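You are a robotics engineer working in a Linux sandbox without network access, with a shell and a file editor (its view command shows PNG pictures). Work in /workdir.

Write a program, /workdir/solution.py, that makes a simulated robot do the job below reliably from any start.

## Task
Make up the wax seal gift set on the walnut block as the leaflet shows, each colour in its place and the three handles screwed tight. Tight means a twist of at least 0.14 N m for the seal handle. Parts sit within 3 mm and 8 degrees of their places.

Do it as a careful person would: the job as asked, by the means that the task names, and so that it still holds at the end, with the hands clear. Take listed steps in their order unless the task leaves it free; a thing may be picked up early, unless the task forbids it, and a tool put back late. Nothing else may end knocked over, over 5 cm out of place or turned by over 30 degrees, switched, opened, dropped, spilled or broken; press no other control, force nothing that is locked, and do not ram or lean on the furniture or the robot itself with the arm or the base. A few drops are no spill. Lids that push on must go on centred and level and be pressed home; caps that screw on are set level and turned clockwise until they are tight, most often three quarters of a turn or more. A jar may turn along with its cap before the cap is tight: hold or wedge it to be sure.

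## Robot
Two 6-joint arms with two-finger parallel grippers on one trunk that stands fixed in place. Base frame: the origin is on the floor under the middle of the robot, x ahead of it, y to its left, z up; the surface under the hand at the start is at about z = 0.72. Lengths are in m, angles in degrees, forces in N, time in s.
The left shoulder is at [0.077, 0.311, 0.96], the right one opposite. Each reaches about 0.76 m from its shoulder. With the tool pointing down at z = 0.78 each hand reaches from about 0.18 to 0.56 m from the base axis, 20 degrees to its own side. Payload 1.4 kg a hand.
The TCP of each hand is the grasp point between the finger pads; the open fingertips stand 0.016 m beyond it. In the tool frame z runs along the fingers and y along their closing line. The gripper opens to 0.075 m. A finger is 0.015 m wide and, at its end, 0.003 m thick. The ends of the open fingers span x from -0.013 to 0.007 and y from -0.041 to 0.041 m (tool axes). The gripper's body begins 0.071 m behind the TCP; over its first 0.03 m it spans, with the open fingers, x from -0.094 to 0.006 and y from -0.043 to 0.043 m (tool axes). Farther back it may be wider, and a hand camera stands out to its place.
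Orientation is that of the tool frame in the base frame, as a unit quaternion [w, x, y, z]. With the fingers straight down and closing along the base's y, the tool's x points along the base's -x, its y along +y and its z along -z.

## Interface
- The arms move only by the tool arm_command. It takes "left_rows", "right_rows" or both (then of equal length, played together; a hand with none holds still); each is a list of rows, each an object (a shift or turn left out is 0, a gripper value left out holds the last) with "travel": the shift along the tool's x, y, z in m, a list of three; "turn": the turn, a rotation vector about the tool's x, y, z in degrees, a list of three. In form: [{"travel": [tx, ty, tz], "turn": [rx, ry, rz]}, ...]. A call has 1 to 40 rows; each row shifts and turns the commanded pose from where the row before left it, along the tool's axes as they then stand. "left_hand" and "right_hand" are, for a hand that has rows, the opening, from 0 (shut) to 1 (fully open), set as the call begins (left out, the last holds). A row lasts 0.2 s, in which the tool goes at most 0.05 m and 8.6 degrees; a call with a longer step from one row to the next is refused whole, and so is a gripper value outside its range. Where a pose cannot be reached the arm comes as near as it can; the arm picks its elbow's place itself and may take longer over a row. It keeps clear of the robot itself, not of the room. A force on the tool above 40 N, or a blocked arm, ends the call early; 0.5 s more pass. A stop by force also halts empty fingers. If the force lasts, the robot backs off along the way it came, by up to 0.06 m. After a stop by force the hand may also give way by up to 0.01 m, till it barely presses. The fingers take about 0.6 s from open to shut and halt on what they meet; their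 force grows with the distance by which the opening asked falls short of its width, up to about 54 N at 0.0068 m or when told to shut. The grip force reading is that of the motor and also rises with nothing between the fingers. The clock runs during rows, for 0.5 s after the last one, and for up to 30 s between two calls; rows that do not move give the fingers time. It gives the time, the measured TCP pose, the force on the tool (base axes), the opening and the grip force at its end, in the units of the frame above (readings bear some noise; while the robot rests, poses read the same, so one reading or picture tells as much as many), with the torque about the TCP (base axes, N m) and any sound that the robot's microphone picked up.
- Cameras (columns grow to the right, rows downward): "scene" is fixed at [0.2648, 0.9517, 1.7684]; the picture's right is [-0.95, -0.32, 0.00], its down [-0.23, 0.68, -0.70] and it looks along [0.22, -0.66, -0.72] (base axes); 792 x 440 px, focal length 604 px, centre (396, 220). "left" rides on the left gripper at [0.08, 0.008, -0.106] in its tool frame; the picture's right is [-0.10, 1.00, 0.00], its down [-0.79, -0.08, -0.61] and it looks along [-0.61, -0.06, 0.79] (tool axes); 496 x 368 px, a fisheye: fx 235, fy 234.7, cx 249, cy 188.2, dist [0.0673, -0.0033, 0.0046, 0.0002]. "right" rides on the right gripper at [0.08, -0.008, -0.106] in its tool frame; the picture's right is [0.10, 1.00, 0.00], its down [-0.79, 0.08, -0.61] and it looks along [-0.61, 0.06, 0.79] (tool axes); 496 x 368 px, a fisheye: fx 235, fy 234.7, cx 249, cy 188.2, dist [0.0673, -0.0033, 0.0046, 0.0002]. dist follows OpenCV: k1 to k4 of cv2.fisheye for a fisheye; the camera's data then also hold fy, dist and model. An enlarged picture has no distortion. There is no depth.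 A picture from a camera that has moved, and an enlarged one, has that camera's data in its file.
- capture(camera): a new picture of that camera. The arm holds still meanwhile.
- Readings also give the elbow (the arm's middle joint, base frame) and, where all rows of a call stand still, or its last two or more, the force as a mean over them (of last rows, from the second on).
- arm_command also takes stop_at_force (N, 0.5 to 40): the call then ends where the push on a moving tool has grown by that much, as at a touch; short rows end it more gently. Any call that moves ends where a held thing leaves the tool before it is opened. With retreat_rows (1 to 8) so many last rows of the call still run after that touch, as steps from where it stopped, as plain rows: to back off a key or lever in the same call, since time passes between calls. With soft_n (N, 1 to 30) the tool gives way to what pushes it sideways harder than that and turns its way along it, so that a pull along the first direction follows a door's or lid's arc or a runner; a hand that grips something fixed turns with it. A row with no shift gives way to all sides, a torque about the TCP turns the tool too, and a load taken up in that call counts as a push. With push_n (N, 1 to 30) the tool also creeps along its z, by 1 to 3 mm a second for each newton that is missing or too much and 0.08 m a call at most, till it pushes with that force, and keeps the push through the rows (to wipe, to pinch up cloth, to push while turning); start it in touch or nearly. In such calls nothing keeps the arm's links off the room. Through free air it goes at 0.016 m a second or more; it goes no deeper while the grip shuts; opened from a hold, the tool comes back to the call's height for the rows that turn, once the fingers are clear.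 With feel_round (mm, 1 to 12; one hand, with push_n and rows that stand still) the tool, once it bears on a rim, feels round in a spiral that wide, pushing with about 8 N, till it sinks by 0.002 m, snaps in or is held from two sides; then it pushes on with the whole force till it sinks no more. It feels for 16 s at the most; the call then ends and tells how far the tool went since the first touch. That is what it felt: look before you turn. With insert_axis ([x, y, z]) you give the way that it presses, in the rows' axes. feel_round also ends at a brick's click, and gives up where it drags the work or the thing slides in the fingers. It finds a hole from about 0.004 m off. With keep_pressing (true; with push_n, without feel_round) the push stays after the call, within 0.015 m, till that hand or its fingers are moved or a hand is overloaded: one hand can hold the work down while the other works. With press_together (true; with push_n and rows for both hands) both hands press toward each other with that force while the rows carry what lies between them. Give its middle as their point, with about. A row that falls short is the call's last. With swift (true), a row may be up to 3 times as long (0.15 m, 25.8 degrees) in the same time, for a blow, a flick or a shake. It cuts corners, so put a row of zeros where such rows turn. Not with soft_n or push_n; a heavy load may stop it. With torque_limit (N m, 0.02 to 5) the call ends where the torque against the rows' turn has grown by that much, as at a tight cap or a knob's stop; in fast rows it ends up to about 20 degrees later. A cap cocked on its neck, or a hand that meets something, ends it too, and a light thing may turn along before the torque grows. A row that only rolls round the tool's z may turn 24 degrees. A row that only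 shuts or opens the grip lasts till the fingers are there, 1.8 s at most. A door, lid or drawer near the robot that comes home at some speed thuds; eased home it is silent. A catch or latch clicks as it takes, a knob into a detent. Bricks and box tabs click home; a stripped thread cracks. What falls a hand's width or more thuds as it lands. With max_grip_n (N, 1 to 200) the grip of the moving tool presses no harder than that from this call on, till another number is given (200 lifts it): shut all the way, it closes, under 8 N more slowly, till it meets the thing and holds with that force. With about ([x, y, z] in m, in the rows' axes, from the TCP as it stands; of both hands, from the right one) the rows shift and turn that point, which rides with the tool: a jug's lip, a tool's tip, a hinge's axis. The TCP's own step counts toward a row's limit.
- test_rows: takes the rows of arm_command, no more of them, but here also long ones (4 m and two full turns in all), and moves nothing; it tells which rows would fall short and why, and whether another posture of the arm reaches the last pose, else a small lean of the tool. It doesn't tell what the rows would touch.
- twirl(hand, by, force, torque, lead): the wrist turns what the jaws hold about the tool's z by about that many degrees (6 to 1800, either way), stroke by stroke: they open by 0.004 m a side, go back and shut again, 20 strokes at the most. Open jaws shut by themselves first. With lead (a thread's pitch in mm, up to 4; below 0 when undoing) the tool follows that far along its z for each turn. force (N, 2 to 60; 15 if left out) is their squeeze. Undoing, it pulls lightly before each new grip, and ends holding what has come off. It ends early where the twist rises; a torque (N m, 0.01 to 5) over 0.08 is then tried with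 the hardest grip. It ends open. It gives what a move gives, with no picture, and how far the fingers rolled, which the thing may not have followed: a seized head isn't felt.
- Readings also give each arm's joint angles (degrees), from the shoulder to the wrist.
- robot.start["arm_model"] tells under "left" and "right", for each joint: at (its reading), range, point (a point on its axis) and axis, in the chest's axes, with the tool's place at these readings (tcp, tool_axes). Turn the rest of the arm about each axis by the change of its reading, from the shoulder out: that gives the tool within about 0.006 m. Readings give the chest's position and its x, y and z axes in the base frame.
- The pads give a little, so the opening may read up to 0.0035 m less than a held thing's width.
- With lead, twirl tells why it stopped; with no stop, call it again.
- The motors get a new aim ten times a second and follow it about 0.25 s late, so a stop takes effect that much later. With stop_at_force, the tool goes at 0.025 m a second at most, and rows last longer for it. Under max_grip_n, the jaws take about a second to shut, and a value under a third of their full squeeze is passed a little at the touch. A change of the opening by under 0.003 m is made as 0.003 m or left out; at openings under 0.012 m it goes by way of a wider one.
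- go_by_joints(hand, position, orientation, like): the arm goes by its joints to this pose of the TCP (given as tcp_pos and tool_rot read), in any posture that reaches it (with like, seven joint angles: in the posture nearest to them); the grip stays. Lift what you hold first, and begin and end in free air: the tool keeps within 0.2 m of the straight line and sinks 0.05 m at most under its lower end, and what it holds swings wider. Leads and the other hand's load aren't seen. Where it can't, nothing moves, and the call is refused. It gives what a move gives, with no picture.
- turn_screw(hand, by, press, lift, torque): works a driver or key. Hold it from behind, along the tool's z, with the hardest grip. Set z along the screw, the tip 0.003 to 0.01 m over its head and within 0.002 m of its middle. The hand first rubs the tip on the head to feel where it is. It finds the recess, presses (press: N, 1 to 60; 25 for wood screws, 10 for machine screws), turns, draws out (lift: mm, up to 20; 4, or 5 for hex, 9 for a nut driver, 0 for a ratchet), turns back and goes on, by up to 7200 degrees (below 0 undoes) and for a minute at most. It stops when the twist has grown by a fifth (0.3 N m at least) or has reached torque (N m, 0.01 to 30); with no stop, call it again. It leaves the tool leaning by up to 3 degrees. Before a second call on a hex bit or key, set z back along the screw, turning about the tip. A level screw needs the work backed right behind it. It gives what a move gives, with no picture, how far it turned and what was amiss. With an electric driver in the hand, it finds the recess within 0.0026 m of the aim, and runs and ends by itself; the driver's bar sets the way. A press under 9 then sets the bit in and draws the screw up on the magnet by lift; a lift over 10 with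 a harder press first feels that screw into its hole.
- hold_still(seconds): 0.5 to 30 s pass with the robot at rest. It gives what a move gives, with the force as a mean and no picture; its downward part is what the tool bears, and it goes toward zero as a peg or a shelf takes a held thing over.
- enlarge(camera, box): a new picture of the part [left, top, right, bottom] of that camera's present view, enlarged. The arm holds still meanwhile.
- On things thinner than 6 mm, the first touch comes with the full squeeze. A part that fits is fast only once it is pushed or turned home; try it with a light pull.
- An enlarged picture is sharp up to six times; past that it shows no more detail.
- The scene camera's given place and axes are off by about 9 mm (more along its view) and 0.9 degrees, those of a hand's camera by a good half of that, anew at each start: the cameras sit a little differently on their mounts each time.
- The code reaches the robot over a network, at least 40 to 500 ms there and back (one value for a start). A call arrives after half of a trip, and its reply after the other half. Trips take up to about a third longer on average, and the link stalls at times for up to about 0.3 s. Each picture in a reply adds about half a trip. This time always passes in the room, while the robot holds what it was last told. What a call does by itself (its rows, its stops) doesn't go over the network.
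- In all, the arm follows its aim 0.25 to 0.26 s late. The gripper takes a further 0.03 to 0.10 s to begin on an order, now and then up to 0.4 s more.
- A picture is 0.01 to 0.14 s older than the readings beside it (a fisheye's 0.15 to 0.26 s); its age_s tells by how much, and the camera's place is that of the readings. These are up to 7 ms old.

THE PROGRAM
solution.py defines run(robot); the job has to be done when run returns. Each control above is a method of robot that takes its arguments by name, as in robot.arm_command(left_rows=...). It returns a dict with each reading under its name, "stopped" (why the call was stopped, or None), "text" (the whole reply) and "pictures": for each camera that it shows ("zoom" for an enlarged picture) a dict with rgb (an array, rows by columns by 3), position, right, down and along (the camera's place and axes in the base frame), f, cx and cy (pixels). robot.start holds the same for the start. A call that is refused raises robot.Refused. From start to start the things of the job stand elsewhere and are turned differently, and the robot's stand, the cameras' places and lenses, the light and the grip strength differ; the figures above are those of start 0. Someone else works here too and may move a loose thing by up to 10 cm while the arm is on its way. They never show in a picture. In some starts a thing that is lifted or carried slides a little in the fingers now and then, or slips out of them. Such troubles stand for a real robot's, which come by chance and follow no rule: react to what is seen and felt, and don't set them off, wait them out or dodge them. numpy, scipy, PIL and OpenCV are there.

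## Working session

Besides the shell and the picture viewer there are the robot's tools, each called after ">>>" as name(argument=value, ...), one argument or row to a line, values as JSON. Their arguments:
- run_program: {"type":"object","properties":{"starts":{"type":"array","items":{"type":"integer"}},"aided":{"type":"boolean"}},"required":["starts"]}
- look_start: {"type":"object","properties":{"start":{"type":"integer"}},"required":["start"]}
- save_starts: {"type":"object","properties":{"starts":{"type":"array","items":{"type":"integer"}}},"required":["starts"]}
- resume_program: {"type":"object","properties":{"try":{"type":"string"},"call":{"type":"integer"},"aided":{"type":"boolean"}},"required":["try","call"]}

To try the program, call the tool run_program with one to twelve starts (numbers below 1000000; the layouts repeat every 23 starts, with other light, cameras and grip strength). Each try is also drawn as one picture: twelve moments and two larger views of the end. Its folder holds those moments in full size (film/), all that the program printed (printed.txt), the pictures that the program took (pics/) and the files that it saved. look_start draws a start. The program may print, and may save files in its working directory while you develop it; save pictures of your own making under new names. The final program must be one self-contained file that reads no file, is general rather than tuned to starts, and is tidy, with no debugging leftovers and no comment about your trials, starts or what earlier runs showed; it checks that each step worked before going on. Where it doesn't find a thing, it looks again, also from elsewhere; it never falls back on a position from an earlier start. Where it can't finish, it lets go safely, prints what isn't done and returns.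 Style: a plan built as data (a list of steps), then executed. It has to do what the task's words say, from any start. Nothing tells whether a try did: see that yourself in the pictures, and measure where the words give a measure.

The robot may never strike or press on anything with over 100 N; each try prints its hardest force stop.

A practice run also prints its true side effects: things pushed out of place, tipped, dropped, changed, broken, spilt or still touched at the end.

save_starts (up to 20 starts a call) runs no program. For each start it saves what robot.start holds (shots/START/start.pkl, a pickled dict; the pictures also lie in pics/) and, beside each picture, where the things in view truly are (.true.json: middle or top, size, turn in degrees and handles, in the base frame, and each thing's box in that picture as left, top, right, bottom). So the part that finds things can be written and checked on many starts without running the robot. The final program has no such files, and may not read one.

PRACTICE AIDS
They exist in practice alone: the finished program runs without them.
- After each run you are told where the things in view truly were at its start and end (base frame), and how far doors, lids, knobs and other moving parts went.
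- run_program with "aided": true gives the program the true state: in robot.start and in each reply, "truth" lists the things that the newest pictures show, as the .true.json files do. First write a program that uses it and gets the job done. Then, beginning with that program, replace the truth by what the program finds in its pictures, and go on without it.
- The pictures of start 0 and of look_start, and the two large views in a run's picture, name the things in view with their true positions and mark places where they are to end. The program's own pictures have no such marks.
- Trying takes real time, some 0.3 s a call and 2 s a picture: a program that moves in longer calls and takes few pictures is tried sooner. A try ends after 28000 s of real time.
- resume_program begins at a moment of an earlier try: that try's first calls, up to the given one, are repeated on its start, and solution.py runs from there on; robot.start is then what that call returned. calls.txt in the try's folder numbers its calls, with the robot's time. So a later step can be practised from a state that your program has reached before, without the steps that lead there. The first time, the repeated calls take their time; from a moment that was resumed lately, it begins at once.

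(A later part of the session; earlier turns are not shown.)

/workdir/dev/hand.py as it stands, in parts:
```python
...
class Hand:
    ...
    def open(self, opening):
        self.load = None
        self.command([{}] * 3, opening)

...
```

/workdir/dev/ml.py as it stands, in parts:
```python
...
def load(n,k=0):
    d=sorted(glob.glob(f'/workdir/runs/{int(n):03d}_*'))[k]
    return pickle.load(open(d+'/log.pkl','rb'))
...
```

```bash
cd /workdir/dev; ls; wc -l geo.py vis.py things.py hand.py see.py plan.py work.py job.py; cat c126.py; cat vis.py
```

```text
am.py
build.py
c100.py
c101.py
c102.py
c103.py
c104.py
c105.py
c106.py
c107.py
c108.py
c109.py
c110.py
c111.py
c111_0.pkl
c111_1.pkl
c112.py
c113.py
c114.py
c115.pkl
c115.py
c116.py
c117.py
c118.pkl
c118.py
c119.pkl
c119.py
c120.py
c121.py
c122.py
c123.py
c124.py
c125.py
c126.py
c14.py
c15.py
c17.py
c19.py
c20.py
c21.py
c22.py
c23.py
c24.py
c25.py
c26.py
c27.py
c28.py
c28_old.py
c29.py
c30.py
c31.py
c32.py
c33.py
c34.py
c35.py
c36.py
c37.py
c38.py
c39.py
c40.py
c41.py
c42.py
c43.py
c44.py
c45.py
c46.py
c47.py
c48.py
c49.py
c50.py
c51.py
c52.py
c53.py
c54.py
c55.py
c56.py
c57.py
c58.py
c59.py
c60.py
c61.py
c62.py
c63.py
c64.py
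c65.py
c66.py
c67.py
c68.py
c69.py
c70.py
c71.py
c72.py
c73.py
c74.pkl
c74.py
c75.py
c76.pkl
c76.py
c77.py
c78.py
c79.py
c80.py
c81.py
c81_30.pkl
c81_31.pkl
c81_h30.pkl
c81_h31.pkl
c82.py
c83.py
c84.py
c85.py
c86.py
c87.py
c88.py
c90.py
c91.py
c92.py
c93.py
c94.py
c95.py
c96.py
c97.py
c98.py
c99.py
cp.py
cq.py
dbg.py
e10.py
e11.py
e12.py
e13.py
e14.py
e15.py
e5.py
e7.py
e8.py
endv.py
err018.pkl
fp.py
fv.py
geo.py
hand.py
held.pkl
job.py
lib.py
loceval.py
mk.sh
ml.py
mo.py
mont.py
old
ov.py
plan.py
poses018.pkl
poses018b.pkl
rec.py
sb.sh
see.py
sits.pkl
sits277.pkl
sm.sh
sv.py
things.py
tr.py
vis.py
work.py
x1.py
xl.py
   210 geo.py
   147 vis.py
   236 things.py
   300 hand.py
   294 see.py
   219 plan.py
   550 work.py
    54 job.py
  2010 total
"""tones of pocket floors, walnut, cork, table and parts, per start and camera"""
from fv import *
import gc,sys
def med(v,mask): 
    m=mask>0
    return np.median(v.tone[m],0) if m.sum()>150 else None
rows={}
runs=[int(a) for a in sys.argv[2:]]
for run in runs:
  for d in sorted(glob.glob('/workdir/runs/%03d_start*'%run)):
    if not os.path.exists(d+'/log.pkl'): continue
    start=d.split('start')[-1]; gc.collect(); V=views(run,start)
    for c,r in V.items():
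        if 'file' not in r: continue
        I=[(n,T,q) for n,T,q in r['items'] if q>.45 and not r['load'] and n not in r.get('placed',{})]
        early=c<64 and r.get('shown',0)>.25
        if not I and not early: continue
        v=getview(0,0,r); tool=v.pose@inv(r['mount'])
        grip=grown(silhouette(v,[(FINGERS[s],tool@shift(s*Y*r['width']/2)) for s in (-1,1)]+[(PALM,tool)]),8); free=1-grip
        R=rows.setdefault((start,r['hand']),{})
        def add(k,m):
            t=med(v,m*free)
            if t is not None: R.setdefault(k,[]).append(t)
        if early:
            floors=grown(silhouette(v,[(FLOORS,HERE)]),-3); blk=silhouette(v,[(Shape(BLOCK),HERE)]); fr=silhouette(v,[(Shape(FRAME,BLOCK),HERE)]); bd=silhouette(v,[(RAISED,HERE)])
            add('floor',floors*(v.likeness('pale')>.5)); add('walnut',grown(blk,-8)*(1-grown(floors,10))); add('cork',grown(bd,-5)*(1-grown(fr,5))); add('table',grown(bd,40)*(1-grown(bd,10)))
        for n,T,q in I: add(n,grown(silhouette(v,[(PARTS[n].form.skin,T)]),-3))
        del v
pickle.dump(rows,open(sys.argv[1],'wb'))


# ---------------------------------------------------------------- pictures

GAMMA = 1.5
TONES = np.float32([[0.3, 2, 0], [0.5, -2, 1.5], [0.2, 0, -1.5]]) / GAMMA

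# Where each colour lies in the plane of red over green and green over blue.
PALETTE = {
    "plain": [(0, 0.05), (0.3, 0.4), (0.55, 0.55), (0.62, 0.65), (0.65, 0.3), (1.0, 0.35), (-0.1, 0.15)],
    "red": [(2.1, 0.05), (1.65, 0.05), (1.7, 0.35)],
    "green": [(-1.1, 0.5), (-0.85, 0.45), (-0.58, 0.3), (-0.45, 0.62), (-0.1, 0.65)],
    "blue": [(-0.6, -0.72), (-0.35, -0.45), (-0.05, -0.48)],
    "purple": [(0.9, -0.85), (0.65, -0.6), (0.95, -0.58)],
    "teal": [(-1.25, 0), (-0.8, 0)],
    "pink": [(1.05, -0.17), (0.8, -0.1)],
    "gold": [(0.5, 1.55), (0.5, 1.1), (0.2, 0.95), (0.8, 1.3), (1.05, 1.9)],
}
IN_GLARE = {"red": "pink"}


@cache
def nearness(colour, faded):
    """A table over the colour plane: 1 where this colour is the nearest by far, 0 where another is.

    A faded colour, as glare leaves it, has only to be told from the plain ones."""
    grid = np.dstack(np.meshgrid(*[np.arange(-2.5, 2.5, 0.05)] * 2))
    own, others = PALETTE[colour], [spot for name in PALETTE if name != colour for spot in PALETTE[name]]
    if faded:
        own, others = np.r_[own, np.array(own[:2]) * 0.5, np.array(own[:1]) * 0.3], PALETTE["plain"] + PALETTE["gold"]
    own, others = (length(grid[:, :, None] - np.array(spots)).min(2) for spots in (own, others))
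    return np.clip(0.5 + 2 * (others - own), 0, 1).astype(np.float32)


def sample(image, pixels):
    grid = pixels.astype(np.float32).reshape(len(pixels), -1, 2)
    values = cv2.remap(image, grid, None, cv2.INTER_LINEAR, borderMode=cv2.BORDER_REPLICATE)
    return values.reshape(pixels.shape[:-1] + image.shape[2:])


class View:
    """An enlarged picture. tone holds log brightness, red over green and green over blue."""

    def __init__(self, picture, pose):
        self.rgb, self.pose, self.shows_block = picture["rgb"], pose, False
        self.f, self.centre = picture["f"], np.array([picture["cx"], picture["cy"]]) - 0.5
        self.light = cv2.GaussianBlur((self.rgb.astype(np.float32) + 15) ** GAMMA, (0, 0), 0.8)
        self.tone = np.log(self.light) @ TONES
        self.outline = cache(self.outline)

    @property
    def eye(self):
        return self.pose[:3, 3]

    def likeness(self, colour, faded=False):
        bright = self.tone[..., 0]
        if colour == "pale":
            return np.clip(2 * (bright - np.percentile(bright, 25) - 0.15), 0, 1)
        if colour == "cork":
            return np.clip(3 * (self.tone[..., 1] + self.tone[..., 2] - 0.45), 0, 1)
        if colour == "white":
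            tint = length(self.tone[..., 1:] - np.float32([0.1, 0.15]))
            return np.clip(5 * (bright - np.median(bright) - 0.15), 0, 1) * np.clip(2.7 - 9 * tint, 0, 1)
        like = sample(nearness(colour, faded and colour != "gold"), (self.tone[..., 1:] + 2.5) / 0.05)
        glare = (self.rgb[..., 1] > 225) * (self.tone[..., 1] < 0.15) * np.clip(0.5 + 2 * self.tone[..., 2], 0, 1)
        return np.maximum(like, glare) if colour == "gold" else like

    def outline(self, colour):
        """What lies inside the outline of a part of this colour, brass included; a tea light's cup has none of its own."""
        return None if colour == "white" else np.maximum(self.likeness(colour, faded=True), self.likeness("gold"))

    def pixels(self, points):
        local = (points - self.eye) @ self.pose[:3, :3]
        return local[..., :2] / np.maximum(local[..., 2:], 1e-3) * self.f + self.centre

    def rays(self, pixels):
        flat = (np.asarray(pixels, float) - self.centre) / self.f
        return unit(np.concatenate([flat, np.ones_like(flat[..., :1])], -1) @ self.pose[:3, :3].T)

    def shows(self, pixels, border=3):
        return ((pixels > border) & (pixels < np.array(self.rgb.shape[1::-1]) - 1 - border)).all(-1)

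    def hidden(self, points, things):
        return concealed(self.eye, points, things)


def edge_marks(view, shape, T, likeness, blockers, span):
    """Looks across every visible edge of a shape for steps in the picture.

    It gives points on the edges, how their pixels go across as they move, and the places and weights of the steps."""
    gap = max(0.6 * MM, 5 * length(T[:3, 3] - view.eye) / view.f)
    points, along, outline = shape.edges(apply(inv(T), view.eye), gap)
    points, along = apply(T, points), along @ T[:3, :3].T
    pixels = view.pixels(points)
    keep = view.shows(pixels)
    keep[keep] = ~view.hidden(points[keep], blockers)
    if keep.sum() < 12:
        return None
    points, along, outline, pixels = points[keep], along[keep], outline[keep], pixels[keep]
    tangent = unit(view.pixels(points + 1e-4 * along) - pixels)
    normal = tangent[:, ::-1] * [-1, 1]
    steps = np.arange(-np.ceil(span) - 4, np.ceil(span) + 5)
    line = pixels[:, None] + steps[:, None] * normal[:, None]
    light = np.mean([sample(view.light, line + k * tangent[:, None]) for k in (-2, 0, 2)], 0)
    change = length((light[:, 2:] - light[:, :-2]) / cv2.blur(light, (11, 1))[:, 1:-1] @ TONES)
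    before, peak, after = change[:, 2:-4], change[:, 3:-3], change[:, 4:-2]
    place = steps[4:-4] + 0.5 * np.clip((before - after) / np.minimum(before - 2 * peak + after, -1e-6), -1, 1)
    weight = (peak >= before) * (peak > after) * peak ** 2 / (peak ** 2 + 0.07 ** 2) * (peak > 0.025)
    if likeness is not None:
        like = sample(likeness, line)
        inside, outside = like[:, 7:-1], like[:, 1:-7]
        weight = weight * np.where(outline[:, None], np.clip(0.2 + 0.3 * inside + inside - outside, 0.03, 1), 0.7)
    local = (points - view.eye) @ view.pose[:3, :3]
    pull = np.c_[normal, -(normal * local[:, :2]).sum(1) / local[:, 2]] * view.f / local[:, 2:]
    return points, pull @ view.pose[:3, :3].T, place, weight


def met(place, weight):
    return (weight * np.exp(-0.5 * (place / 1.2) ** 2)).max(1)


def fit(view, shape, T, turns, shifts, blockers, likeness=None, span=12.0, expected=None, pivot=None):
    """Moves a shape till its edges lie on the picture's, and tells what share of them do.

    turns (degrees, about the pivot) and shifts (mm) tell how far it is likely to be from the expected pose:
    one number, one for each axis, or three directions as columns."""
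    pivot = shift(shape.middle if pivot is None else pivot)
    expected = (T if expected is None else expected) @ pivot
    turns, shifts = (np.array(v) if np.ndim(v) == 2 else np.eye(3) * v for v in (turns, shifts))
    widths = [span * 0.6 ** i for i in range(12) if span * 0.6 ** i > 1.2] + [1.0, 0.8]
    for width in widths:
        marks = edge_marks(view, shape, T, likeness, blockers, 2.5 * width)
        if marks is None:
            return T, 0.0
        points, pull, place, weight = marks
        J = np.c_[np.cross(points - (T @ pivot)[:3, 3], pull) @ np.radians(turns), pull @ shifts * MM]
        rotation, travel = offset(T @ pivot, expected)
        home = np.r_[inv(turns) @ rotation, inv(shifts) @ travel / MM]
        step = np.zeros(6)
        for _ in range(4):
            near = weight * np.exp(-0.5 * ((place - (J @ step)[:, None]) / width) ** 2)
            total = near.sum(1) + 1e-9
            trust = total / (total + 0.15) / (2.0 * width) ** 2
            target = (near * place).sum(1) / total
            step = np.linalg.solve(J.T @ (J * trust[:, None]) + np.eye(6), J.T @ (trust * target) + home)
        T = nudged(T @ pivot, turns @ step[:3], shifts @ step[3:] * MM) @ inv(pivot)
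    return T, float(met(place - (J @ step)[:, None], weight).mean())
```

```bash
cd /workdir/dev; cat > c127.py <<'E'
import pickle,numpy as np
R={}
for f in('/tmp/t1.pkl','/tmp/t2.pkl'): R.update(pickle.load(open(f,'rb')))
print(len(R))
names=sorted({k for r in R.values() for k in r})
for n in names:
    A=np.array([np.median(r[n],0) for r in R.values() if n in r])
    print('%-16s n=%3d'%(n,len(A)),'mean',A.mean(0).round(2),'sd',A.std(0).round(2),'min',A.min(0).round(2),'max',A.max(0).round(2))
for ref in('floor','table','cork','walnut'):
    print('relative to',ref)
    for n in names:
        A=np.array([np.median(r[n],0)-np.median(r[ref],0) for r in R.values() if n in r and ref in r])
        if len(A): print('  %-16s n=%3d'%(n,len(A)),'mean',A.mean(0).round(2),'sd',A.std(0).round(2),'min',A.min(0).round(2),'max',A.max(0).round(2))
E
OMP_NUM_THREADS=1 python3 c127.py; cat see.py; cat things.py
```

```text
144
blue stick       n= 76 mean [ 4.46 -0.43 -0.62] sd [0.15 0.12 0.08] min [ 4.05 -0.64 -0.8 ] max [ 4.9  -0.14 -0.47]
cork             n=127 mean [4.85 0.54 0.62] sd [0.09 0.06 0.05] min [4.59 0.38 0.46] max [5.14 0.71 0.75]
floor            n=127 mean [5.26 0.15 0.26] sd [0.11 0.06 0.05] min [ 4.98 -0.    0.11] max [5.57 0.32 0.38]
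green stick      n= 80 mean [ 4.49 -0.9   0.49] sd [0.14 0.17 0.07] min [ 4.15 -1.24  0.33] max [ 4.85 -0.57  0.63]
hexagonal die    n= 98 mean [4.6  0.55 1.17] sd [0.24 0.12 0.12] min [4.22 0.06 0.62] max [5.49 0.85 1.44]
pink handle      n=101 mean [ 5.    1.   -0.17] sd [0.11 0.07 0.06] min [ 4.64  0.79 -0.32] max [5.31 1.21 0.01]
purple stick     n= 85 mean [ 4.67  0.81 -0.75] sd [0.15 0.13 0.12] min [ 4.21  0.49 -1.02] max [ 5.1   1.02 -0.37]
red stick        n= 76 mean [4.41 2.04 0.05] sd [0.14 0.21 0.06] min [ 4.05  1.44 -0.12] max [4.87 2.4  0.18]
square die       n= 93 mean [4.62 0.53 1.16] sd [0.27 0.12 0.11] min [4.11 0.02 0.64] max [5.51 0.82 1.37]
table            n=127 mean [4.99 0.02 0.07] sd [0.09 0.06 0.05] min [ 4.76 -0.15 -0.08] max [5.31 0.19 0.19]
tea light        n= 83 mean [5.39 0.09 0.2 ] sd [0.09 0.06 0.05] min [ 5.17 -0.05  0.06] max [5.58 0.2  0.32]
teal handle      n= 93 mean [ 4.76 -1.12  0.05] sd [0.12 0.07 0.06] min [ 4.4  -1.32 -0.1 ] max [ 5.07 -0.95  0.19]
triangular die   n= 97 mean [4.6  0.51 1.15] sd [0.23 0.11 0.11] min [4.18 0.03 0.76] max [5.39 0.75 1.49]
walnut           n=127 mean [4.56 0.51 0.33] sd [0.11 0.08 0.05] min [4.34 0.28 0.18] max [4.86 0.71 0.43]
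yellow handle    n=110 mean [5.   0.44 1.38] sd [0.13 0.06 0.12] min [4.71 0.27 1.06] max [5.31 0.61 1.65]
relative to floor
  blue stick       n= 76 mean [-0.77 -0.58 -0.89] sd [0.16 0.1  0.07] min [-1.26 -0.76 -1.  ] max [-0.4  -0.33 -0.68]
  cork             n=127 mean [-0.41  0.39  0.36] sd [0.06 0.02 0.02] min [-0.52  0.36  0.32] max [-0.27  0.57  0.42]
  floor            n=127 mean [0. 0. 0.] sd [0. 0. 0.] min [0. 0. 0.] max [0. 0. 0.]
  green stick      n= 80 mean [-0.75 -1.05  0.23] sd [0.14 0.15 0.05] min [-1.12 -1.29  0.1 ] max [-0.46 -0.74  0.32]
  hexagonal die    n= 81 mean [-0.67  0.39  0.9 ] sd [0.24 0.11 0.12] min [-1.05 -0.06  0.32] max [0.12 0.68 1.17]
  pink handle      n= 86 mean [-0.29  0.85 -0.42] sd [0.07 0.04 0.03] min [-0.51  0.71 -0.51] max [-0.13  0.9  -0.35]
  purple stick     n= 85 mean [-0.57  0.66 -1.02] sd [0.17 0.11 0.11] min [-1.04  0.35 -1.15] max [-0.22  0.82 -0.73]
  red stick        n= 76 mean [-0.81  1.88 -0.21] sd [0.14 0.22 0.02] min [-1.18  1.25 -0.26] max [-0.41  2.16 -0.15]
  square die       n= 78 mean [-0.67  0.38  0.9 ] sd [0.25 0.11 0.11] min [-1.07  0.02  0.4 ] max [-0.06  0.63  1.1 ]
  table            n=127 mean [-0.27 -0.13 -0.19] sd [0.07 0.02 0.01] min [-0.39 -0.15 -0.21] max [-0.08  0.06 -0.14]
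  tea light        n= 83 mean [ 0.15 -0.07 -0.07] sd [0.11 0.03 0.02] min [-0.22 -0.24 -0.15] max [ 0.41 -0.03 -0.05]
  teal handle      n= 76 mean [-0.54 -1.26 -0.21] sd [0.09 0.06 0.02] min [-0.78 -1.38 -0.29] max [-0.34 -1.02 -0.15]
  triangular die   n= 83 mean [-0.69  0.37  0.89] sd [0.24 0.1  0.1 ] min [-1.05  0.02  0.54] max [0.14 0.71 1.2 ]
  walnut           n=127 mean [-0.7   0.36  0.06] sd [0.13 0.06 0.04] min [-0.88  0.22 -0.03] max [-0.36  0.64  0.18]
  yellow handle    n= 93 mean [-0.29  0.29  1.1 ] sd [0.11 0.04 0.11] min [-0.65  0.11  0.81] max [-0.06  0.39  1.29]
relative to table
  blue stick       n= 76 mean [-0.52 -0.45 -0.69] sd [0.13 0.1  0.07] min [-0.99 -0.63 -0.81] max [-0.15 -0.19 -0.5 ]
  cork             n=127 mean [-0.14  0.53  0.55] sd [0.03 0.01 0.01] min [-0.21  0.5   0.52] max [-0.06  0.55  0.58]
  floor            n=127 mean [0.27 0.13 0.19] sd [0.07 0.02 0.01] min [ 0.08 -0.06  0.14] max [0.39 0.15 0.21]
  green stick      n= 80 mean [-0.5  -0.92  0.42] sd [0.12 0.15 0.05] min [-0.81 -1.16  0.29] max [-0.24 -0.6   0.51]
  hexagonal die    n= 81 mean [-0.38  0.52  1.09] sd [0.25 0.1  0.12] min [-0.71  0.06  0.51] max [0.48 0.82 1.36]
  pink handle      n= 86 mean [ 0.01  0.98 -0.23] sd [0.06 0.05 0.03] min [-0.17  0.8  -0.31] max [ 0.15  1.04 -0.18]
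  purple stick     n= 85 mean [-0.31  0.79 -0.83] sd [0.13 0.11 0.11] min [-0.66  0.49 -0.96] max [-0.01  0.92 -0.54]
  red stick        n= 76 mean [-0.57  2.02 -0.02] sd [0.13 0.22 0.02] min [-0.87  1.39 -0.07] max [-0.24  2.3   0.05]
  square die       n= 78 mean [-0.37  0.51  1.09] sd [0.24 0.12 0.11] min [-0.74 -0.04  0.55] max [0.26 0.74 1.25]
  table            n=127 mean [0. 0. 0.] sd [0. 0. 0.] min [0. 0. 0.] max [0. 0. 0.]
  tea light        n= 83 mean [0.4  0.07 0.12] sd [0.07 0.04 0.02] min [ 0.1  -0.11  0.04] max [0.56 0.1  0.14]
  teal handle      n= 76 mean [-0.24 -1.13 -0.02] sd [0.08 0.06 0.02] min [-0.46 -1.24 -0.09] max [-0.06 -0.98  0.01]
  triangular die   n= 83 mean [-0.39  0.5   1.08] sd [0.24 0.09 0.1 ] min [-0.71  0.16  0.72] max [0.53 0.71 1.38]
  walnut           n=127 mean [-0.43  0.5   0.25] sd [0.08 0.05 0.03] min [-0.56  0.36  0.17] max [-0.23  0.59  0.33]
  yellow handle    n= 93 mean [0.   0.42 1.29] sd [0.09 0.03 0.11] min [-0.29  0.24  1.  ] max [0.2  0.51 1.48]
relative to cork
  blue stick       n= 76 mean [-0.37 -0.97 -1.24] sd [0.13 0.1  0.07] min [-0.86 -1.16 -1.36] max [-0.02 -0.71 -1.04]
  cork             n=127 mean [0. 0. 0.] sd [0. 0. 0.] min [0. 0. 0.] max [0. 0. 0.]
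  floor            n=127 mean [ 0.41 -0.39 -0.36] sd [0.06 0.02 0.02] min [ 0.27 -0.57 -0.42] max [ 0.52 -0.36 -0.32]
  green stick      n= 80 mean [-0.35 -1.44 -0.13] sd [0.11 0.15 0.05] min [-0.66 -1.69 -0.26] max [-0.08 -1.13 -0.06]
  hexagonal die    n= 81 mean [-0.24 -0.    0.54] sd [0.24 0.1  0.12] min [-0.58 -0.45 -0.05] max [0.57 0.29 0.82]
  pink handle      n= 86 mean [ 0.14  0.46 -0.78] sd [0.06 0.04 0.03] min [-0.02  0.29 -0.86] max [ 0.29  0.51 -0.73]
  purple stick     n= 85 mean [-0.17  0.26 -1.37] sd [0.14 0.11 0.1 ] min [-0.53 -0.02 -1.5 ] max [ 0.17  0.39 -1.11]
  red stick        n= 76 mean [-0.42  1.49 -0.57] sd [0.12 0.22 0.02] min [-0.72  0.86 -0.6 ] max [-0.08  1.77 -0.5 ]
  square die       n= 78 mean [-0.23 -0.02  0.54] sd [0.24 0.12 0.11] min [-0.6  -0.55 -0.02] max [0.39 0.22 0.72]
  table            n=127 mean [ 0.14 -0.53 -0.55] sd [0.03 0.01 0.01] min [ 0.06 -0.55 -0.58] max [ 0.21 -0.5  -0.52]
  tea light        n= 83 mean [ 0.55 -0.46 -0.43] sd [0.07 0.03 0.02] min [ 0.24 -0.61 -0.51] max [ 0.7  -0.42 -0.39]
  teal handle      n= 76 mean [-0.1  -1.66 -0.57] sd [0.08 0.06 0.02] min [-0.32 -1.77 -0.66] max [ 0.07 -1.51 -0.52]
  triangular die   n= 83 mean [-0.25 -0.03  0.53] sd [0.24 0.09 0.1 ] min [-0.57 -0.37  0.17] max [0.64 0.19 0.84]
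  walnut           n=127 mean [-0.28 -0.03 -0.29] sd [0.09 0.05 0.03] min [-0.43 -0.16 -0.37] max [-0.06  0.09 -0.23]
  yellow handle    n= 93 mean [ 0.14 -0.11  0.74] sd [0.1  0.03 0.11] min [-0.13 -0.27  0.46] max [ 0.38 -0.03  0.91]
relative to walnut
  blue stick       n= 76 mean [-0.15 -0.91 -0.94] sd [0.13 0.12 0.08] min [-0.55 -1.14 -1.08] max [ 0.24 -0.69 -0.76]
  cork             n=127 mean [0.28 0.03 0.29] sd [0.09 0.05 0.03] min [ 0.06 -0.09  0.23] max [0.43 0.16 0.37]
  floor            n=127 mean [ 0.7  -0.36 -0.06] sd [0.13 0.06 0.04] min [ 0.36 -0.64 -0.18] max [ 0.88 -0.22  0.03]
  green stick      n= 80 mean [-0.11 -1.39  0.17] sd [0.11 0.16 0.06] min [-0.42 -1.68 -0.01] max [ 0.15 -1.04  0.26]
  hexagonal die    n= 81 mean [0.09 0.   0.82] sd [0.25 0.12 0.13] min [-0.43 -0.5   0.22] max [1.   0.3  1.12]
  pink handle      n= 86 mean [ 0.46  0.47 -0.49] sd [0.11 0.05 0.04] min [ 0.13  0.22 -0.59] max [ 0.61  0.58 -0.39]
  purple stick     n= 85 mean [ 0.08  0.32 -1.08] sd [0.14 0.12 0.11] min [-0.28  0.01 -1.23] max [ 0.37  0.47 -0.75]
  red stick        n= 76 mean [-0.19  1.55 -0.26] sd [0.11 0.22 0.04] min [-0.52  0.97 -0.36] max [ 0.05  1.84 -0.17]
  square die       n= 78 mean [ 0.09 -0.02  0.82] sd [0.24 0.12 0.11] min [-0.35 -0.62  0.26] max [0.79 0.21 1.  ]
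  table            n=127 mean [ 0.43 -0.5  -0.25] sd [0.08 0.05 0.03] min [ 0.23 -0.59 -0.33] max [ 0.56 -0.36 -0.17]
  tea light        n= 83 mean [ 0.79 -0.41 -0.12] sd [0.08 0.06 0.04] min [ 0.6  -0.59 -0.24] max [ 1.04 -0.28 -0.05]
  teal handle      n= 76 mean [ 0.24 -1.66 -0.29] sd [0.09 0.08 0.03] min [ 0.01 -1.8  -0.38] max [ 0.42 -1.45 -0.22]
  triangular die   n= 83 mean [ 0.07 -0.02  0.81] sd [0.24 0.1  0.1 ] min [-0.35 -0.31  0.48] max [0.96 0.22 1.11]
  walnut           n=127 mean [0. 0. 0.] sd [0. 0. 0.] min [0. 0. 0.] max [0. 0. 0.]
  yellow handle    n= 93 mean [ 0.46 -0.09  1.03] sd [0.12 0.05 0.1 ] min [ 0.09 -0.28  0.76] max [0.65 0.03 1.22]


# ---------------------------------------------------------------- finding things

NEAREST, CLOSE, LIKELY, CERTAIN = 0.02, 0.3, 0.25, 0.45


@dataclass(eq=False)
class Sighting:
    part: Part
    pose: np.ndarray
    score: float
    distance: float


def middle_of(part, T):
    return apply(T, part.form.shape.middle)


def rivals(a, b):
    """Whether two sightings are accounts of the same thing."""
    reach = 0.55 * (a.part.form.shape.radius + b.part.form.shape.radius)
    return a.part.colour == b.part.colour and length(middle_of(a.part, a.pose) - middle_of(b.part, b.pose)) < reach


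def nearest_turn(form, goal, T):
    return max(goal @ form.turns, key=lambda G: (G[:3, :3] * T[:3, :3]).sum())


def attitude(form, up, yaw, middle=(0, 0, 0)):
    """The pose of a part with its middle at a place and one of its directions pointing up."""
    return shift(middle) @ turn(Z * yaw) @ turn(swing(up, Z)) @ shift(-form.shape.middle)


def silhouette(view, things, size=None, corner=0, scale=1):
    mask = np.zeros(size or view.rgb.shape[:2], np.uint8)
    for shape, T in things:
        for solid in shape.solids:
            points = apply(T, solid.corners)
            if ((points - view.eye) @ view.pose[:3, 2]).min() < NEAREST:
                points = apply(T, spread(*solid.ends, 0.01)[0])
                points = points[(points - view.eye) @ view.pose[:3, 2] > NEAREST]
            if len(points):
                pixels = (view.pixels(points) - corner) * scale
                cv2.fillConvexPoly(mask, cv2.convexHull(np.int32(np.rint(8 * pixels))), 1, shift=3)
    return mask.astype(np.float32)


def grown(mask, pixels):
    disc = cv2.getStructuringElement(cv2.MORPH_ELLIPSE, (2 * int(abs(pixels) + 0.5) + 1,) * 2)
    return (cv2.dilate if pixels > 0 else cv2.erode)(mask, disc)


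def search_block(view, middle):
    """The poses near a place at which pale pockets in a green frame match the picture best."""
    step, half, reach = 4, np.array([23, 37]), 85
    pockets, top, border = np.zeros((3, *(2 * half[::-1] + 1)), np.float32)
    for place, outline in POCKETS.values():
        cv2.fillPoly(pockets, [np.int32(8 * ((outline(0) + place) / step + half))], 1, shift=3)
    cv2.fillPoly(top, [np.int32(rectangle(145, 255) / step + half)], 1)
    cv2.polylines(border, [np.int32(rectangle(162, 272) / step + half)], True, 1, 3)
    pattern = np.dstack([pockets / pockets.sum() - (top - pockets) / (top - pockets).sum(), border / border.sum()])
    signs = np.dstack([view.likeness("pale"), view.likeness("green")])
    grid = np.dstack(np.meshgrid(*[np.arange(-reach, reach + 1) * step * MM] * 2, [0]))
    found = []
    for pitch, yaw in product((-6, -3, 0, 3, 6), range(0, 360, 5)):
        T = turn(view.pose[:3, 0] * pitch, view.eye) @ shift(middle) @ turn(Z * yaw)
        pixels = view.pixels(apply(T, grid))
        score = cv2.matchTemplate(sample(signs, pixels) * view.shows(pixels)[..., None], pattern, cv2.TM_CCORR)
        _, best, _, (i, j) = cv2.minMaxLoc(score)
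        found.append((best, T @ shift(grid[j + half[1], i + half[0]])))
    return [T for _, T in sorted(found, key=lambda f: -f[0])[:8]]


def guesses(view, form, spot, evidence, earlier):
    """Poses near a spot at which a part, lying as it did earlier or another way, covers the evidence well."""
    cell, inner, outer = form.shape.radius / 16, 22, 36
    scale, centre = length(spot - view.eye) / view.f / cell, view.pixels(spot)
    pixels = centre + np.dstack(np.meshgrid(*[np.arange(-outer, outer + 1)] * 2)) / scale
    patch = sample(evidence, pixels) * view.shows(pixels, 0)
    sight, tries, kept = unit(spot - view.eye), [], []
    poses = [shift(spot - apply(T, form.shape.middle)) @ T for T in earlier]
    poses += [attitude(form, up, yaw, spot) for up, yaw in product(form.rests + form.leanings, range(0, 360, form.yaw_step))]
    for i, T in enumerate(poses):
        mask = silhouette(view, [(form.skin, T)], (2 * inner + 1,) * 2, centre - inner / scale, scale)
        _, cover, _, place = cv2.minMaxLoc(cv2.matchTemplate(patch, mask, cv2.TM_CCORR))
        tries.append((cover * (1.05 if i < len(earlier) else form.usual(T) ** 0.5), T, place))
    tries.sort(key=lambda t: -t[0])
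    for cover, T, place in tries:
        if len(kept) == form.guesses or (kept and cover < 0.7 * tries[0][0]):
            break
        if all(form.apart(T, other) > 20 for other in kept):
            ray = view.rays(centre + (np.array(place) + inner - outer) / scale)
            kept.append(shift(view.eye + ray * ((spot - view.eye) @ sight) / (ray @ sight) - spot) @ T)
    return kept


def landed(view, part, T):
    """The poses along the line of sight at which a part touches the ground, the nearest to the given one first."""
    sight = unit(middle_of(part, T) - view.eye)
    ahead = FOOTING.landings(apply(T, part.form.shape.surface), sight, np.arange(-80, 80, 0.5) * MM)
    return [shift(sight * d) @ T for d in sorted(ahead, key=abs)] or [T]


def judge(view, part, T, like, clear, blockers):
    """Fits a part to the picture and rates how well its edges, its colour and its footing agree."""
    form, sight = part.form, middle_of(part, T) - view.eye
    distance, sight = length(sight), unit(sight)
    level = np.ptp(SURFACE.heights[SURFACE.cells(apply(T, form.shape.surface))]) < MM
    tilt = 2 if level and form.lean(T) < 1 else 8
    slack = (3 + 25 * distance * length(sight[:2]) / abs(sight[2])) / abs(sight[2])
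    span = max(4.0, 3 * MM * view.f / distance)
    T, edges = fit(view, form.shape, T, [tilt, tilt, 8], 2.5 * np.eye(3) + np.outer(sight, sight) * slack / 2,
                   blockers, view.outline(part.colour), span)
    blank = distance < CLOSE and form.is_blank(view, T)
    if blank and sight @ T[:3, 2] < 0:
        return judge(view, part, T @ form.flip, like, clear, blockers)
    mask = silhouette(view, [(form.skin, T)])
    beside = grown(mask, span) * (1 - grown(silhouette(view, [(form.shape, T)]), 1)) * (4 if part.colour == "white" else 1)
    covered = (mask * like).sum()
    colour = covered / (covered + (mask * (1 - like) * clear).sum() + (beside * like).sum() + 1)
    whole = min(1, 1.3 * covered / (mask.sum() + 1)) * view.shows(view.pixels(apply(T, form.shape.corners))).mean()
    lacking = landed(view, part, T)[0][:3, 3] - T[:3, 3]
    footing = 0.5 + 0.5 / (1 + (length(lacking) / MM / slack / 2) ** 2)
< truncated lines 205-326 >
...eros(3)

    def __init__(self, view, fixture, placed, blockers, gap):
        found, fixture = [], (fixture, HERE)
        for thing in [fixture, *placed]:
            shape, T = thing
            points, along, outline = shape.edges(apply(inv(T), view.eye), gap)
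            points, along = apply(T, points), along @ T[:3, :3].T
            keep = view.shows(view.pixels(points)) & ((points[:, 2] > 0.5 * MM) | (thing is fixture))
            keep[keep] = ~view.hidden(points[keep], blockers + [other for other in placed if other is not thing])
            found.append((points[keep], along[keep], outline[keep] & (thing is fixture)))
        self.found = [np.concatenate(x) for x in zip(*found)]

    def edges(self, eye, gap):
        return self.found


def localise(view, tool, point, placed, blockers):
    """The tool's pose as the set in a picture tells it, and how much of the block's top (0 to 1) bears that out."""
    top = ring(np.array(list(product(range(-70, 71, 10), range(-125, 126, 10)))), 0) * MM
    shown = (view.shows(view.pixels(top)) & ~view.hidden(top, blockers)).mean()
    if shown < 0.08:
        return tool, 0.0
    span, pale = MM * view.f / length(point - view.eye), view.likeness("pale")
    marks = Landmarks(view, FIXTURE, placed, blockers, 5 * MM / span)

    def best_from(*starts):
        return max((fit(view, marks, shift(view.pose[:3, :2] @ [x, y] * MM), 0.8, 3, [], pale, max(3, span * mm), HERE, tool[:3, 3])
                    for x, y, mm in starts), key=lambda f: f[1])

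    T, score = best_from((0, 0, 1.5), (0, 0, 4), *ring(polygon(6, 4), 2))
    if score < 0.36:
        farther = best_from(*ring(polygon(9, 9), 2), *ring(polygon(15, 15), 2))
        T, score = farther if farther[1] > score + 0.05 else (T, score)
    return inv(T) @ tool, shown * (score > 0.3)


def orient(view, tool, point, placed, blockers):
    """The tool's pose as the board's edges tell it, or None. As they leave much open, it comes with a covariance (mm, degrees)."""
    span, cork = MM * view.f / length(point - view.eye), view.likeness("cork")
    marks = Landmarks(view, BARE, placed, blockers, MM)
    starts = [(0, 0, 2), (0, 0, 5), *ring(polygon(6, 5), 2.5), *ring(polygon(10, 11), 2.5)]
    T, score = max((fit(view, marks, shift(view.pose[:3, :2] @ [x, y] * MM), 0.7, 5, [], cork, max(3, span * mm), HERE, tool[:3, 3])
                    for x, y, mm in starts), key=lambda f: f[1] - 0.01 * length(apply(f[0], point) - point) / MM)
    if score < 0.45 or not (found := edge_marks(view, marks, T, cork, [], 2)):
        return None
    points, pull, place, weight = found
    J = np.c_[unit(pull), np.radians(np.cross(points - tool[:3, 3], unit(pull))) / MM] / 1.3
    return inv(T) @ tool, inv(J.T @ (J * met(place, weight)[:, None]) + 1e-4 * np.eye(6))


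# ---------------------------------------------------------------- the kit
# Sizes are in mm. Places are given in the block's frame: from the middle of its top, x from the lettering to
# the far edge, z up.

TABLE, POCKET_DEPTH = -28 * MM, 6.8 * MM
POCKETS = {
    "slot 1": ((0, 105), lambda e: rectangle(91.7 + 2 * e, 14.2 + 2 * e)),
    "slot 2": ((0, 75), lambda e: rectangle(91.7 + 2 * e, 14.2 + 2 * e)),
    "slot 3": ((0, 45), lambda e: rectangle(91.7 + 2 * e, 14.2 + 2 * e)),
    "slot 4": ((0, 15), lambda e: rectangle(91.7 + 2 * e, 14.2 + 2 * e)),
    "round pocket": ((-36, -98), lambda e: polygon(16, 19.8 + e)),
    "triangular pocket": ((-32, -40), lambda e: polygon(3, 10.5 + e, 180)),
    "hexagonal pocket": ((36, -100), lambda e: polygon(6, 14 + e)),
    "square pocket": ((36, -40), lambda e: polygon(4, 12.5 + e)),
}
BOARD, PEG_STRIP = box((-120, -370, -28), (120, 370, -19), 1), box((20, -355, -19), (70, -175, -13), 0.6)
FRAME, BLOCK = box((-89.8, -144.8, -19), (89.8, 144.8, -10.3)), box((-75, -130, -10), (75, 130, 0))
PEGS = [prism(polygon(8, 3) + (45, y), -13, -4) for y in (-200, -265, -330)]


class Fixture(Shape):
    """The block in its frame on the board. Of the pockets, the rims show and a part of the pale floors.

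    These floors count as its outlines; without pockets, the cork board's own outline does."""

    def __init__(self, pockets):
        super().__init__(BOARD, PEG_STRIP, FRAME, BLOCK, *PEGS)
        self.feet = [ring(rectangle(151.5, 261.5), -10.3) * MM, ring(rectangle(178, 287.5), -19) * MM]
        self.rings = [[ring(outline(e) + middle, z) * MM for e, z in ((0, -6.6), (0, -1), (0.75, 0))]
                      for middle, outline in pockets]

    def edges(self, eye, gap):
        def sides(loop):
            return unit(np.roll(loop, -1, 0) - loop)

        def depth_inside(points, loop):
            seen = eye + (points - eye) * (loop[0, 2] - eye[2]) / (points[:, 2:] - eye[2])
            return ((seen[:, None] - loop) * np.cross(Z, sides(loop))).sum(-1).min(1)

        points, along, outline = super().edges(eye, gap)
        found = [(points, along, outline & (not self.rings))]
        for loop in self.feet:
            points, i = spread(loop, np.roll(loop, -1, 0), 3 * gap)
            keep = RAISED.entry(eye, points) > 0.99
            found.append((points[keep], sides(loop)[i][keep], np.zeros(keep.sum(), bool)))
        for loops in self.rings:
            for loop in loops:
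                points, i = spread(loop, np.roll(loop, -1, 0), gap)
                inside = [depth_inside(points, other) for other in loops if other is not loop]
                pale = np.min(inside, 0) > 0
                keep = pale | ((loop is loops[2]) & (inside[0] < -3 * MM))
                found.append((points[keep], -sides(loop)[i][keep], pale[keep]))
        return [np.concatenate(x) for x in zip(*found)]


class Relief:
    """The heights of what is on the table, on a grid of millimetres."""
    HALF = np.array([420, 640])

    def __init__(self, things=(), heights=None):
        self.heights = np.full(2 * self.HALF, TABLE, np.float32) if heights is None else heights.copy()
        for shape, T in things:
            for solid in shape.solids:
                corners = self.cells(apply(T, solid.corners))
                i, j = np.mgrid[tuple(slice(c.min(), c.max() + 1) for c in corners)]
                planes = solid.planes @ inv(T)
                side = (np.dstack([i, j]) - self.HALF) * MM @ planes[:, :2].T + planes[:, 3]
                level = -side / np.where(abs(planes[:, 2]) < 1e-6, 1e-6, planes[:, 2])
                top, bottom = level[..., planes[:, 2] > -1e-6].min(-1), level[..., planes[:, 2] <= -1e-6].max(-1)
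                self.heights[i, j] = np.maximum(self.heights[i, j], np.where(top > bottom, top, TABLE))

    def cells(self, points):
        return tuple(np.clip(np.rint(points[..., k] / MM).astype(int) + n, 0, 2 * n - 1) for k, n in enumerate(self.HALF))

    def pocketed(self):
        heights = self.heights.copy()
        for middle, outline in POCKETS.values():
            cv2.fillConvexPoly(heights, np.int32(np.rint(outline(0) + middle + self.HALF))[:, ::-1], -POCKET_DEPTH)
        return Relief(heights=heights)

    def widened(self, mm):
        return Relief(heights=(cv2.dilate if mm > 0 else cv2.erode)(self.heights, np.ones((2 * abs(mm) + 1,) * 2)))

    def gap(self, points):
        return points[..., 2] - self.heights[self.cells(points)]

    def landings(self, points, direction, ahead):
        """The distances ahead at which points that go in a direction touch down."""
        down = self.gap(points + ahead[:, None, None] * direction).min(1) <= 0
        return ahead[1:][down[1:] & ~down[:-1]]


FIXTURE, BARE, RAISED, HERE = Fixture(POCKETS.values()), Fixture([]), Shape(BOARD, FRAME, BLOCK), np.eye(4)
FLOORS = Shape(*[prism(outline(-1) + middle, -4, -3) for middle, outline in POCKETS.values()])
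GROUND = Relief([(FIXTURE, HERE)])
SURFACE = GROUND.pocketed()
FOOTING = SURFACE.widened(-4)


def tilted(tilt, headings):
    return [(turn(Z * heading) @ turn(Y * tilt))[:3, 2] for heading in headings]


def spins(count, axis=Z, about=(0, 0, 0)):
    return np.array([turn(axis * 360 * i / count, about) for i in range(count)])


# Where a part may be pinched. The place is a frame on the part with the pads closing along y and the tool coming
# down z, leaning by one of the angles. The fingertips go this deep below it; None puts the pads' middle on it.
# The pads may also meet the part askew by one of the skews; it then rolls into line with them.
Pinch = namedtuple("Pinch", "place width gap angles depth skews cost")


class Form:
    """A kind of part.

    rests, leanings: its directions that point up when it lies freely, or against something
    stable: how many of the rests it may be set down in
    turns, slides: motions that leave it as it was, or most of its edges in line
    tips: tilts from which it falls back by itself when it is let go
    views: how ill it is judged, by the sight's angle to the vertical
    scooping: the way, in mm, that a slanting fingertip goes toward it on the ground
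    skid: how far it slides away from the wrist, which gives way, when it is pressed on a rim"""
    tips, slides, stable, play, scooping, skid = [], [], 1, 2.5 * MM, [-2], 0
    views = [0, 25, 66, 81], [1.5, 0, 0, 2.5]

    def lean(self, T):
        return min(angle((T @ self.turns)[:, 2, :3], up).min() for up in self.rests)

    def usual(self, T):
        return np.interp(T[2, :3] @ self.rests[0], [-0.9, -0.1, 1], [0.55, 0.88, 1])

    def is_unclear(self, T, sight):
        """Whether a view hardly shows which way round the part lies."""
        return False

    def is_blank(self, view, T):
        """Whether a picture shows a smooth face where, one way round, the part would have a stud."""
        return False

    def as_felt(self, hold, width):
        """The hold that agrees with the width between the fingers."""
        return hold

    def berth(self, T, width):
        """A level shift that keeps the fingertips off the part on their way down to a grip of this width."""
        return np.zeros(3)

    def apart(self, A, B):
        """The angle between two poses."""
        traces = (A[:3, :3].T @ B[:3, :3] * self.turns[:, :3, :3]).sum((1, 2))
        return np.degrees(np.arccos(np.clip((traces.max() - 1) / 2, -1, 1)))


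class Stick(Form):
    shape = skin = Shape(prism(rectangle(90, 13), 0, 15, rounding=1.4))
    rests, leanings, yaw_step, guesses = [Z, Y], [unit(Z + Y), unit(Z - Y)], 6, 4
    turns = (spins(2)[:, None] @ spins(2, X, shape.middle)).reshape(-1, 4, 4)
    tips, stable, squeeze = [30 * X, -30 * X], 2, 20
    slides = [shift(11 * MM * X), shift(-11 * MM * X)]
    views = [0, 25, 54, 63, 81], [1.5, 0, 0, 1.5, 3.5]
    pinches = [Pinch(shift([x * MM, 0, 7.5 * MM]) @ turn(X * roll) @ shift(Z * height / 2 * MM), width, 7,
                     range(-45, 61, 15), depth, skews, abs(x) / 50 + cost)
               for x in (-24, 0, 24) for roll, width, height, depth, skews, cost in (
                   (0, 13, 15, 7, [12], 0), (0, 13, 15, 4.5, [12], 1.25), (0, 13, 15, 11, [24, 33], 3),
                   (90, 15, 13, 6, [12], 0.5), (90, 15, 13, 3.5, [12], 1.75), (90, 15, 13, 8.5, [24, 33], 3))]

    def as_felt(self, hold, width):
        return hold if (abs(hold[1, 1]) > 0.7) == (width < 14 * MM) else turn(X * 90, self.shape.middle) @ hold


class TeaLight(Form):
    shape, skin = Shape(lathe((0, 18.55), (15.8, 18.55))), Shape(lathe((15.3, 18.55), (15.8, 18.55)))
    rests, leanings, yaw_step, guesses = [Z], tilted(22, [0]), 45, 5
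    turns, squeeze = spins(36), 10
    pinches = [Pinch(shift(16 * MM * Z), 38, 8, range(-30, 51, 10), 8, [], 0)]


class Die(Form):
    """A die stands, lies on a side, or lies upside down on an edge and its stud."""
    yaw_step, guesses, squeeze, skid = 12, 10, 40, 2.5 * MM
    stable, tips = 2, [30 * X, -30 * X, 30 * Y, -30 * Y]
    stud, flip = lathe((16, 3.95), (23.5, 3.95), (25, 2.95), sides=20), turn(X * 180, 8 * MM * Z)

    def __init__(self, sides, inner, phase=0):
        self.shape = self.skin = Shape(prism(polygon(sides, inner, phase), 0, 16, rounding=0.3), self.stud)
        headings = np.linspace(0, 360 / sides, 12 // sides, endpoint=False)
        self.rests = [Z] + tilted(90, [phase + 180]) + tilted(180 - bearing([inner - 2.95, 9]), [phase + 180])
        self.leanings = tilted(21, headings) + tilted(42, headings)
        self.turns = spins(sides)
        by_stud = [Pinch(shift(25 * MM * Z) @ turn(Z * spin), 7.9, 4.5, range(-60, 101, 10), 8, [], 0)
                   for spin in range(0, 360 // sides, 15)]
        edge = turn(Z * (phase + 180)) @ shift(np.array([inner * (2 if sides == 3 else 1), 0, 8]) * MM) @ turn(Y * 90)
        by_faces = [Pinch(edge @ turn(Z * spin), 16, 6, range(-45, 46, 15), 13 if sides == 3 else 6.5, [12, 24], 1)
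                    for spin in (90, -90)]
        by_sides = [Pinch(shift(8 * MM * Z) @ turn(X * flip) @ shift(8 * MM * Z) @ turn(Z * (phase + spin)),
                          inner * (3 if sides == 3 else 2), 6, range(-45, 61, 15), 10, [], 2)
                    for flip in (0, 180) for spin in (90, -90)]
        self.pinches = by_stud + by_faces + by_sides

    def is_unclear(self, T, sight):
        return abs(T[2, 2]) < 0.5 and abs(T[:3, 2] @ sight) > 0.57

    def is_blank(self, view, T):
        facing = unit(view.eye - apply(T, self.shape.middle)) @ T[:3, 2]
        bright = view.tone[silhouette(view, [(Shape(self.stud), T if facing > 0 else T @ self.flip)]) > 0, 0]
        return abs(facing) > 0.4 and len(bright) > 100 and np.ptp(np.percentile(bright, [5, 95])) < 0.2

    def berth(self, T, width):
        return 5 * MM * T[:3, 2] * [1, 1, 0] * (width < 10 * MM and T[2, 2] < 0.5)


class Handle(Form):
    shape = Shape(lathe((0, 7.9), (12, 7.9)), lathe((12, 7.9), (16.5, 9.4), (26, 6.9)),
                  lathe((26, 6.9), (50, 13.45), (66, 13.45), (70, 11.3), (75, 5.9)))
    skin = Shape(*shape.solids[1:])
    rests, leanings, yaw_step, guesses = tilted(83, [0]) + [Z], tilted(105, [0]), 10, 5
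    turns, tips, squeeze, play, scooping = spins(60), [18 * Y, -18 * Y], 40, 4 * MM, range(-6, 5, 2)
    views, skid = ([9, 15, 25, 66, 81], [8, 1, 0, 0, 2.5]), 5 * MM
    pinches = [Pinch(shift(58 * MM * Z), 27, 11, [*range(-150, -29, 15), *range(15, 151, 9)], None, [], 0)]
    pinches += [Pinch(shift(55 * MM * Z) @ turn(Y * 90) @ turn(Z * spin), 27, 6, range(-45, 46, 9), depth, [], cost)
                for depth, cost in ((6, 3), (1, 4.5), (-2, 7)) for spin in (0, 180)]


Part = namedtuple("Part", "name colour form")
STICK, HANDLE = Stick(), Handle()
PARTS = {part.name: part for part in [
    Part("red stick", "red", STICK), Part("green stick", "green", STICK),
    Part("blue stick", "blue", STICK), Part("purple stick", "purple", STICK),
    Part("tea light", "white", TeaLight()),
    Part("pink handle", "pink", HANDLE), Part("teal handle", "teal", HANDLE), Part("yellow handle", "gold", HANDLE),
    Part("triangular die", "gold", Die(3, 10, 180)), Part("square die", "gold", Die(4, 12)),
    Part("hexagonal die", "gold", Die(6, 13.5)),
]}
```

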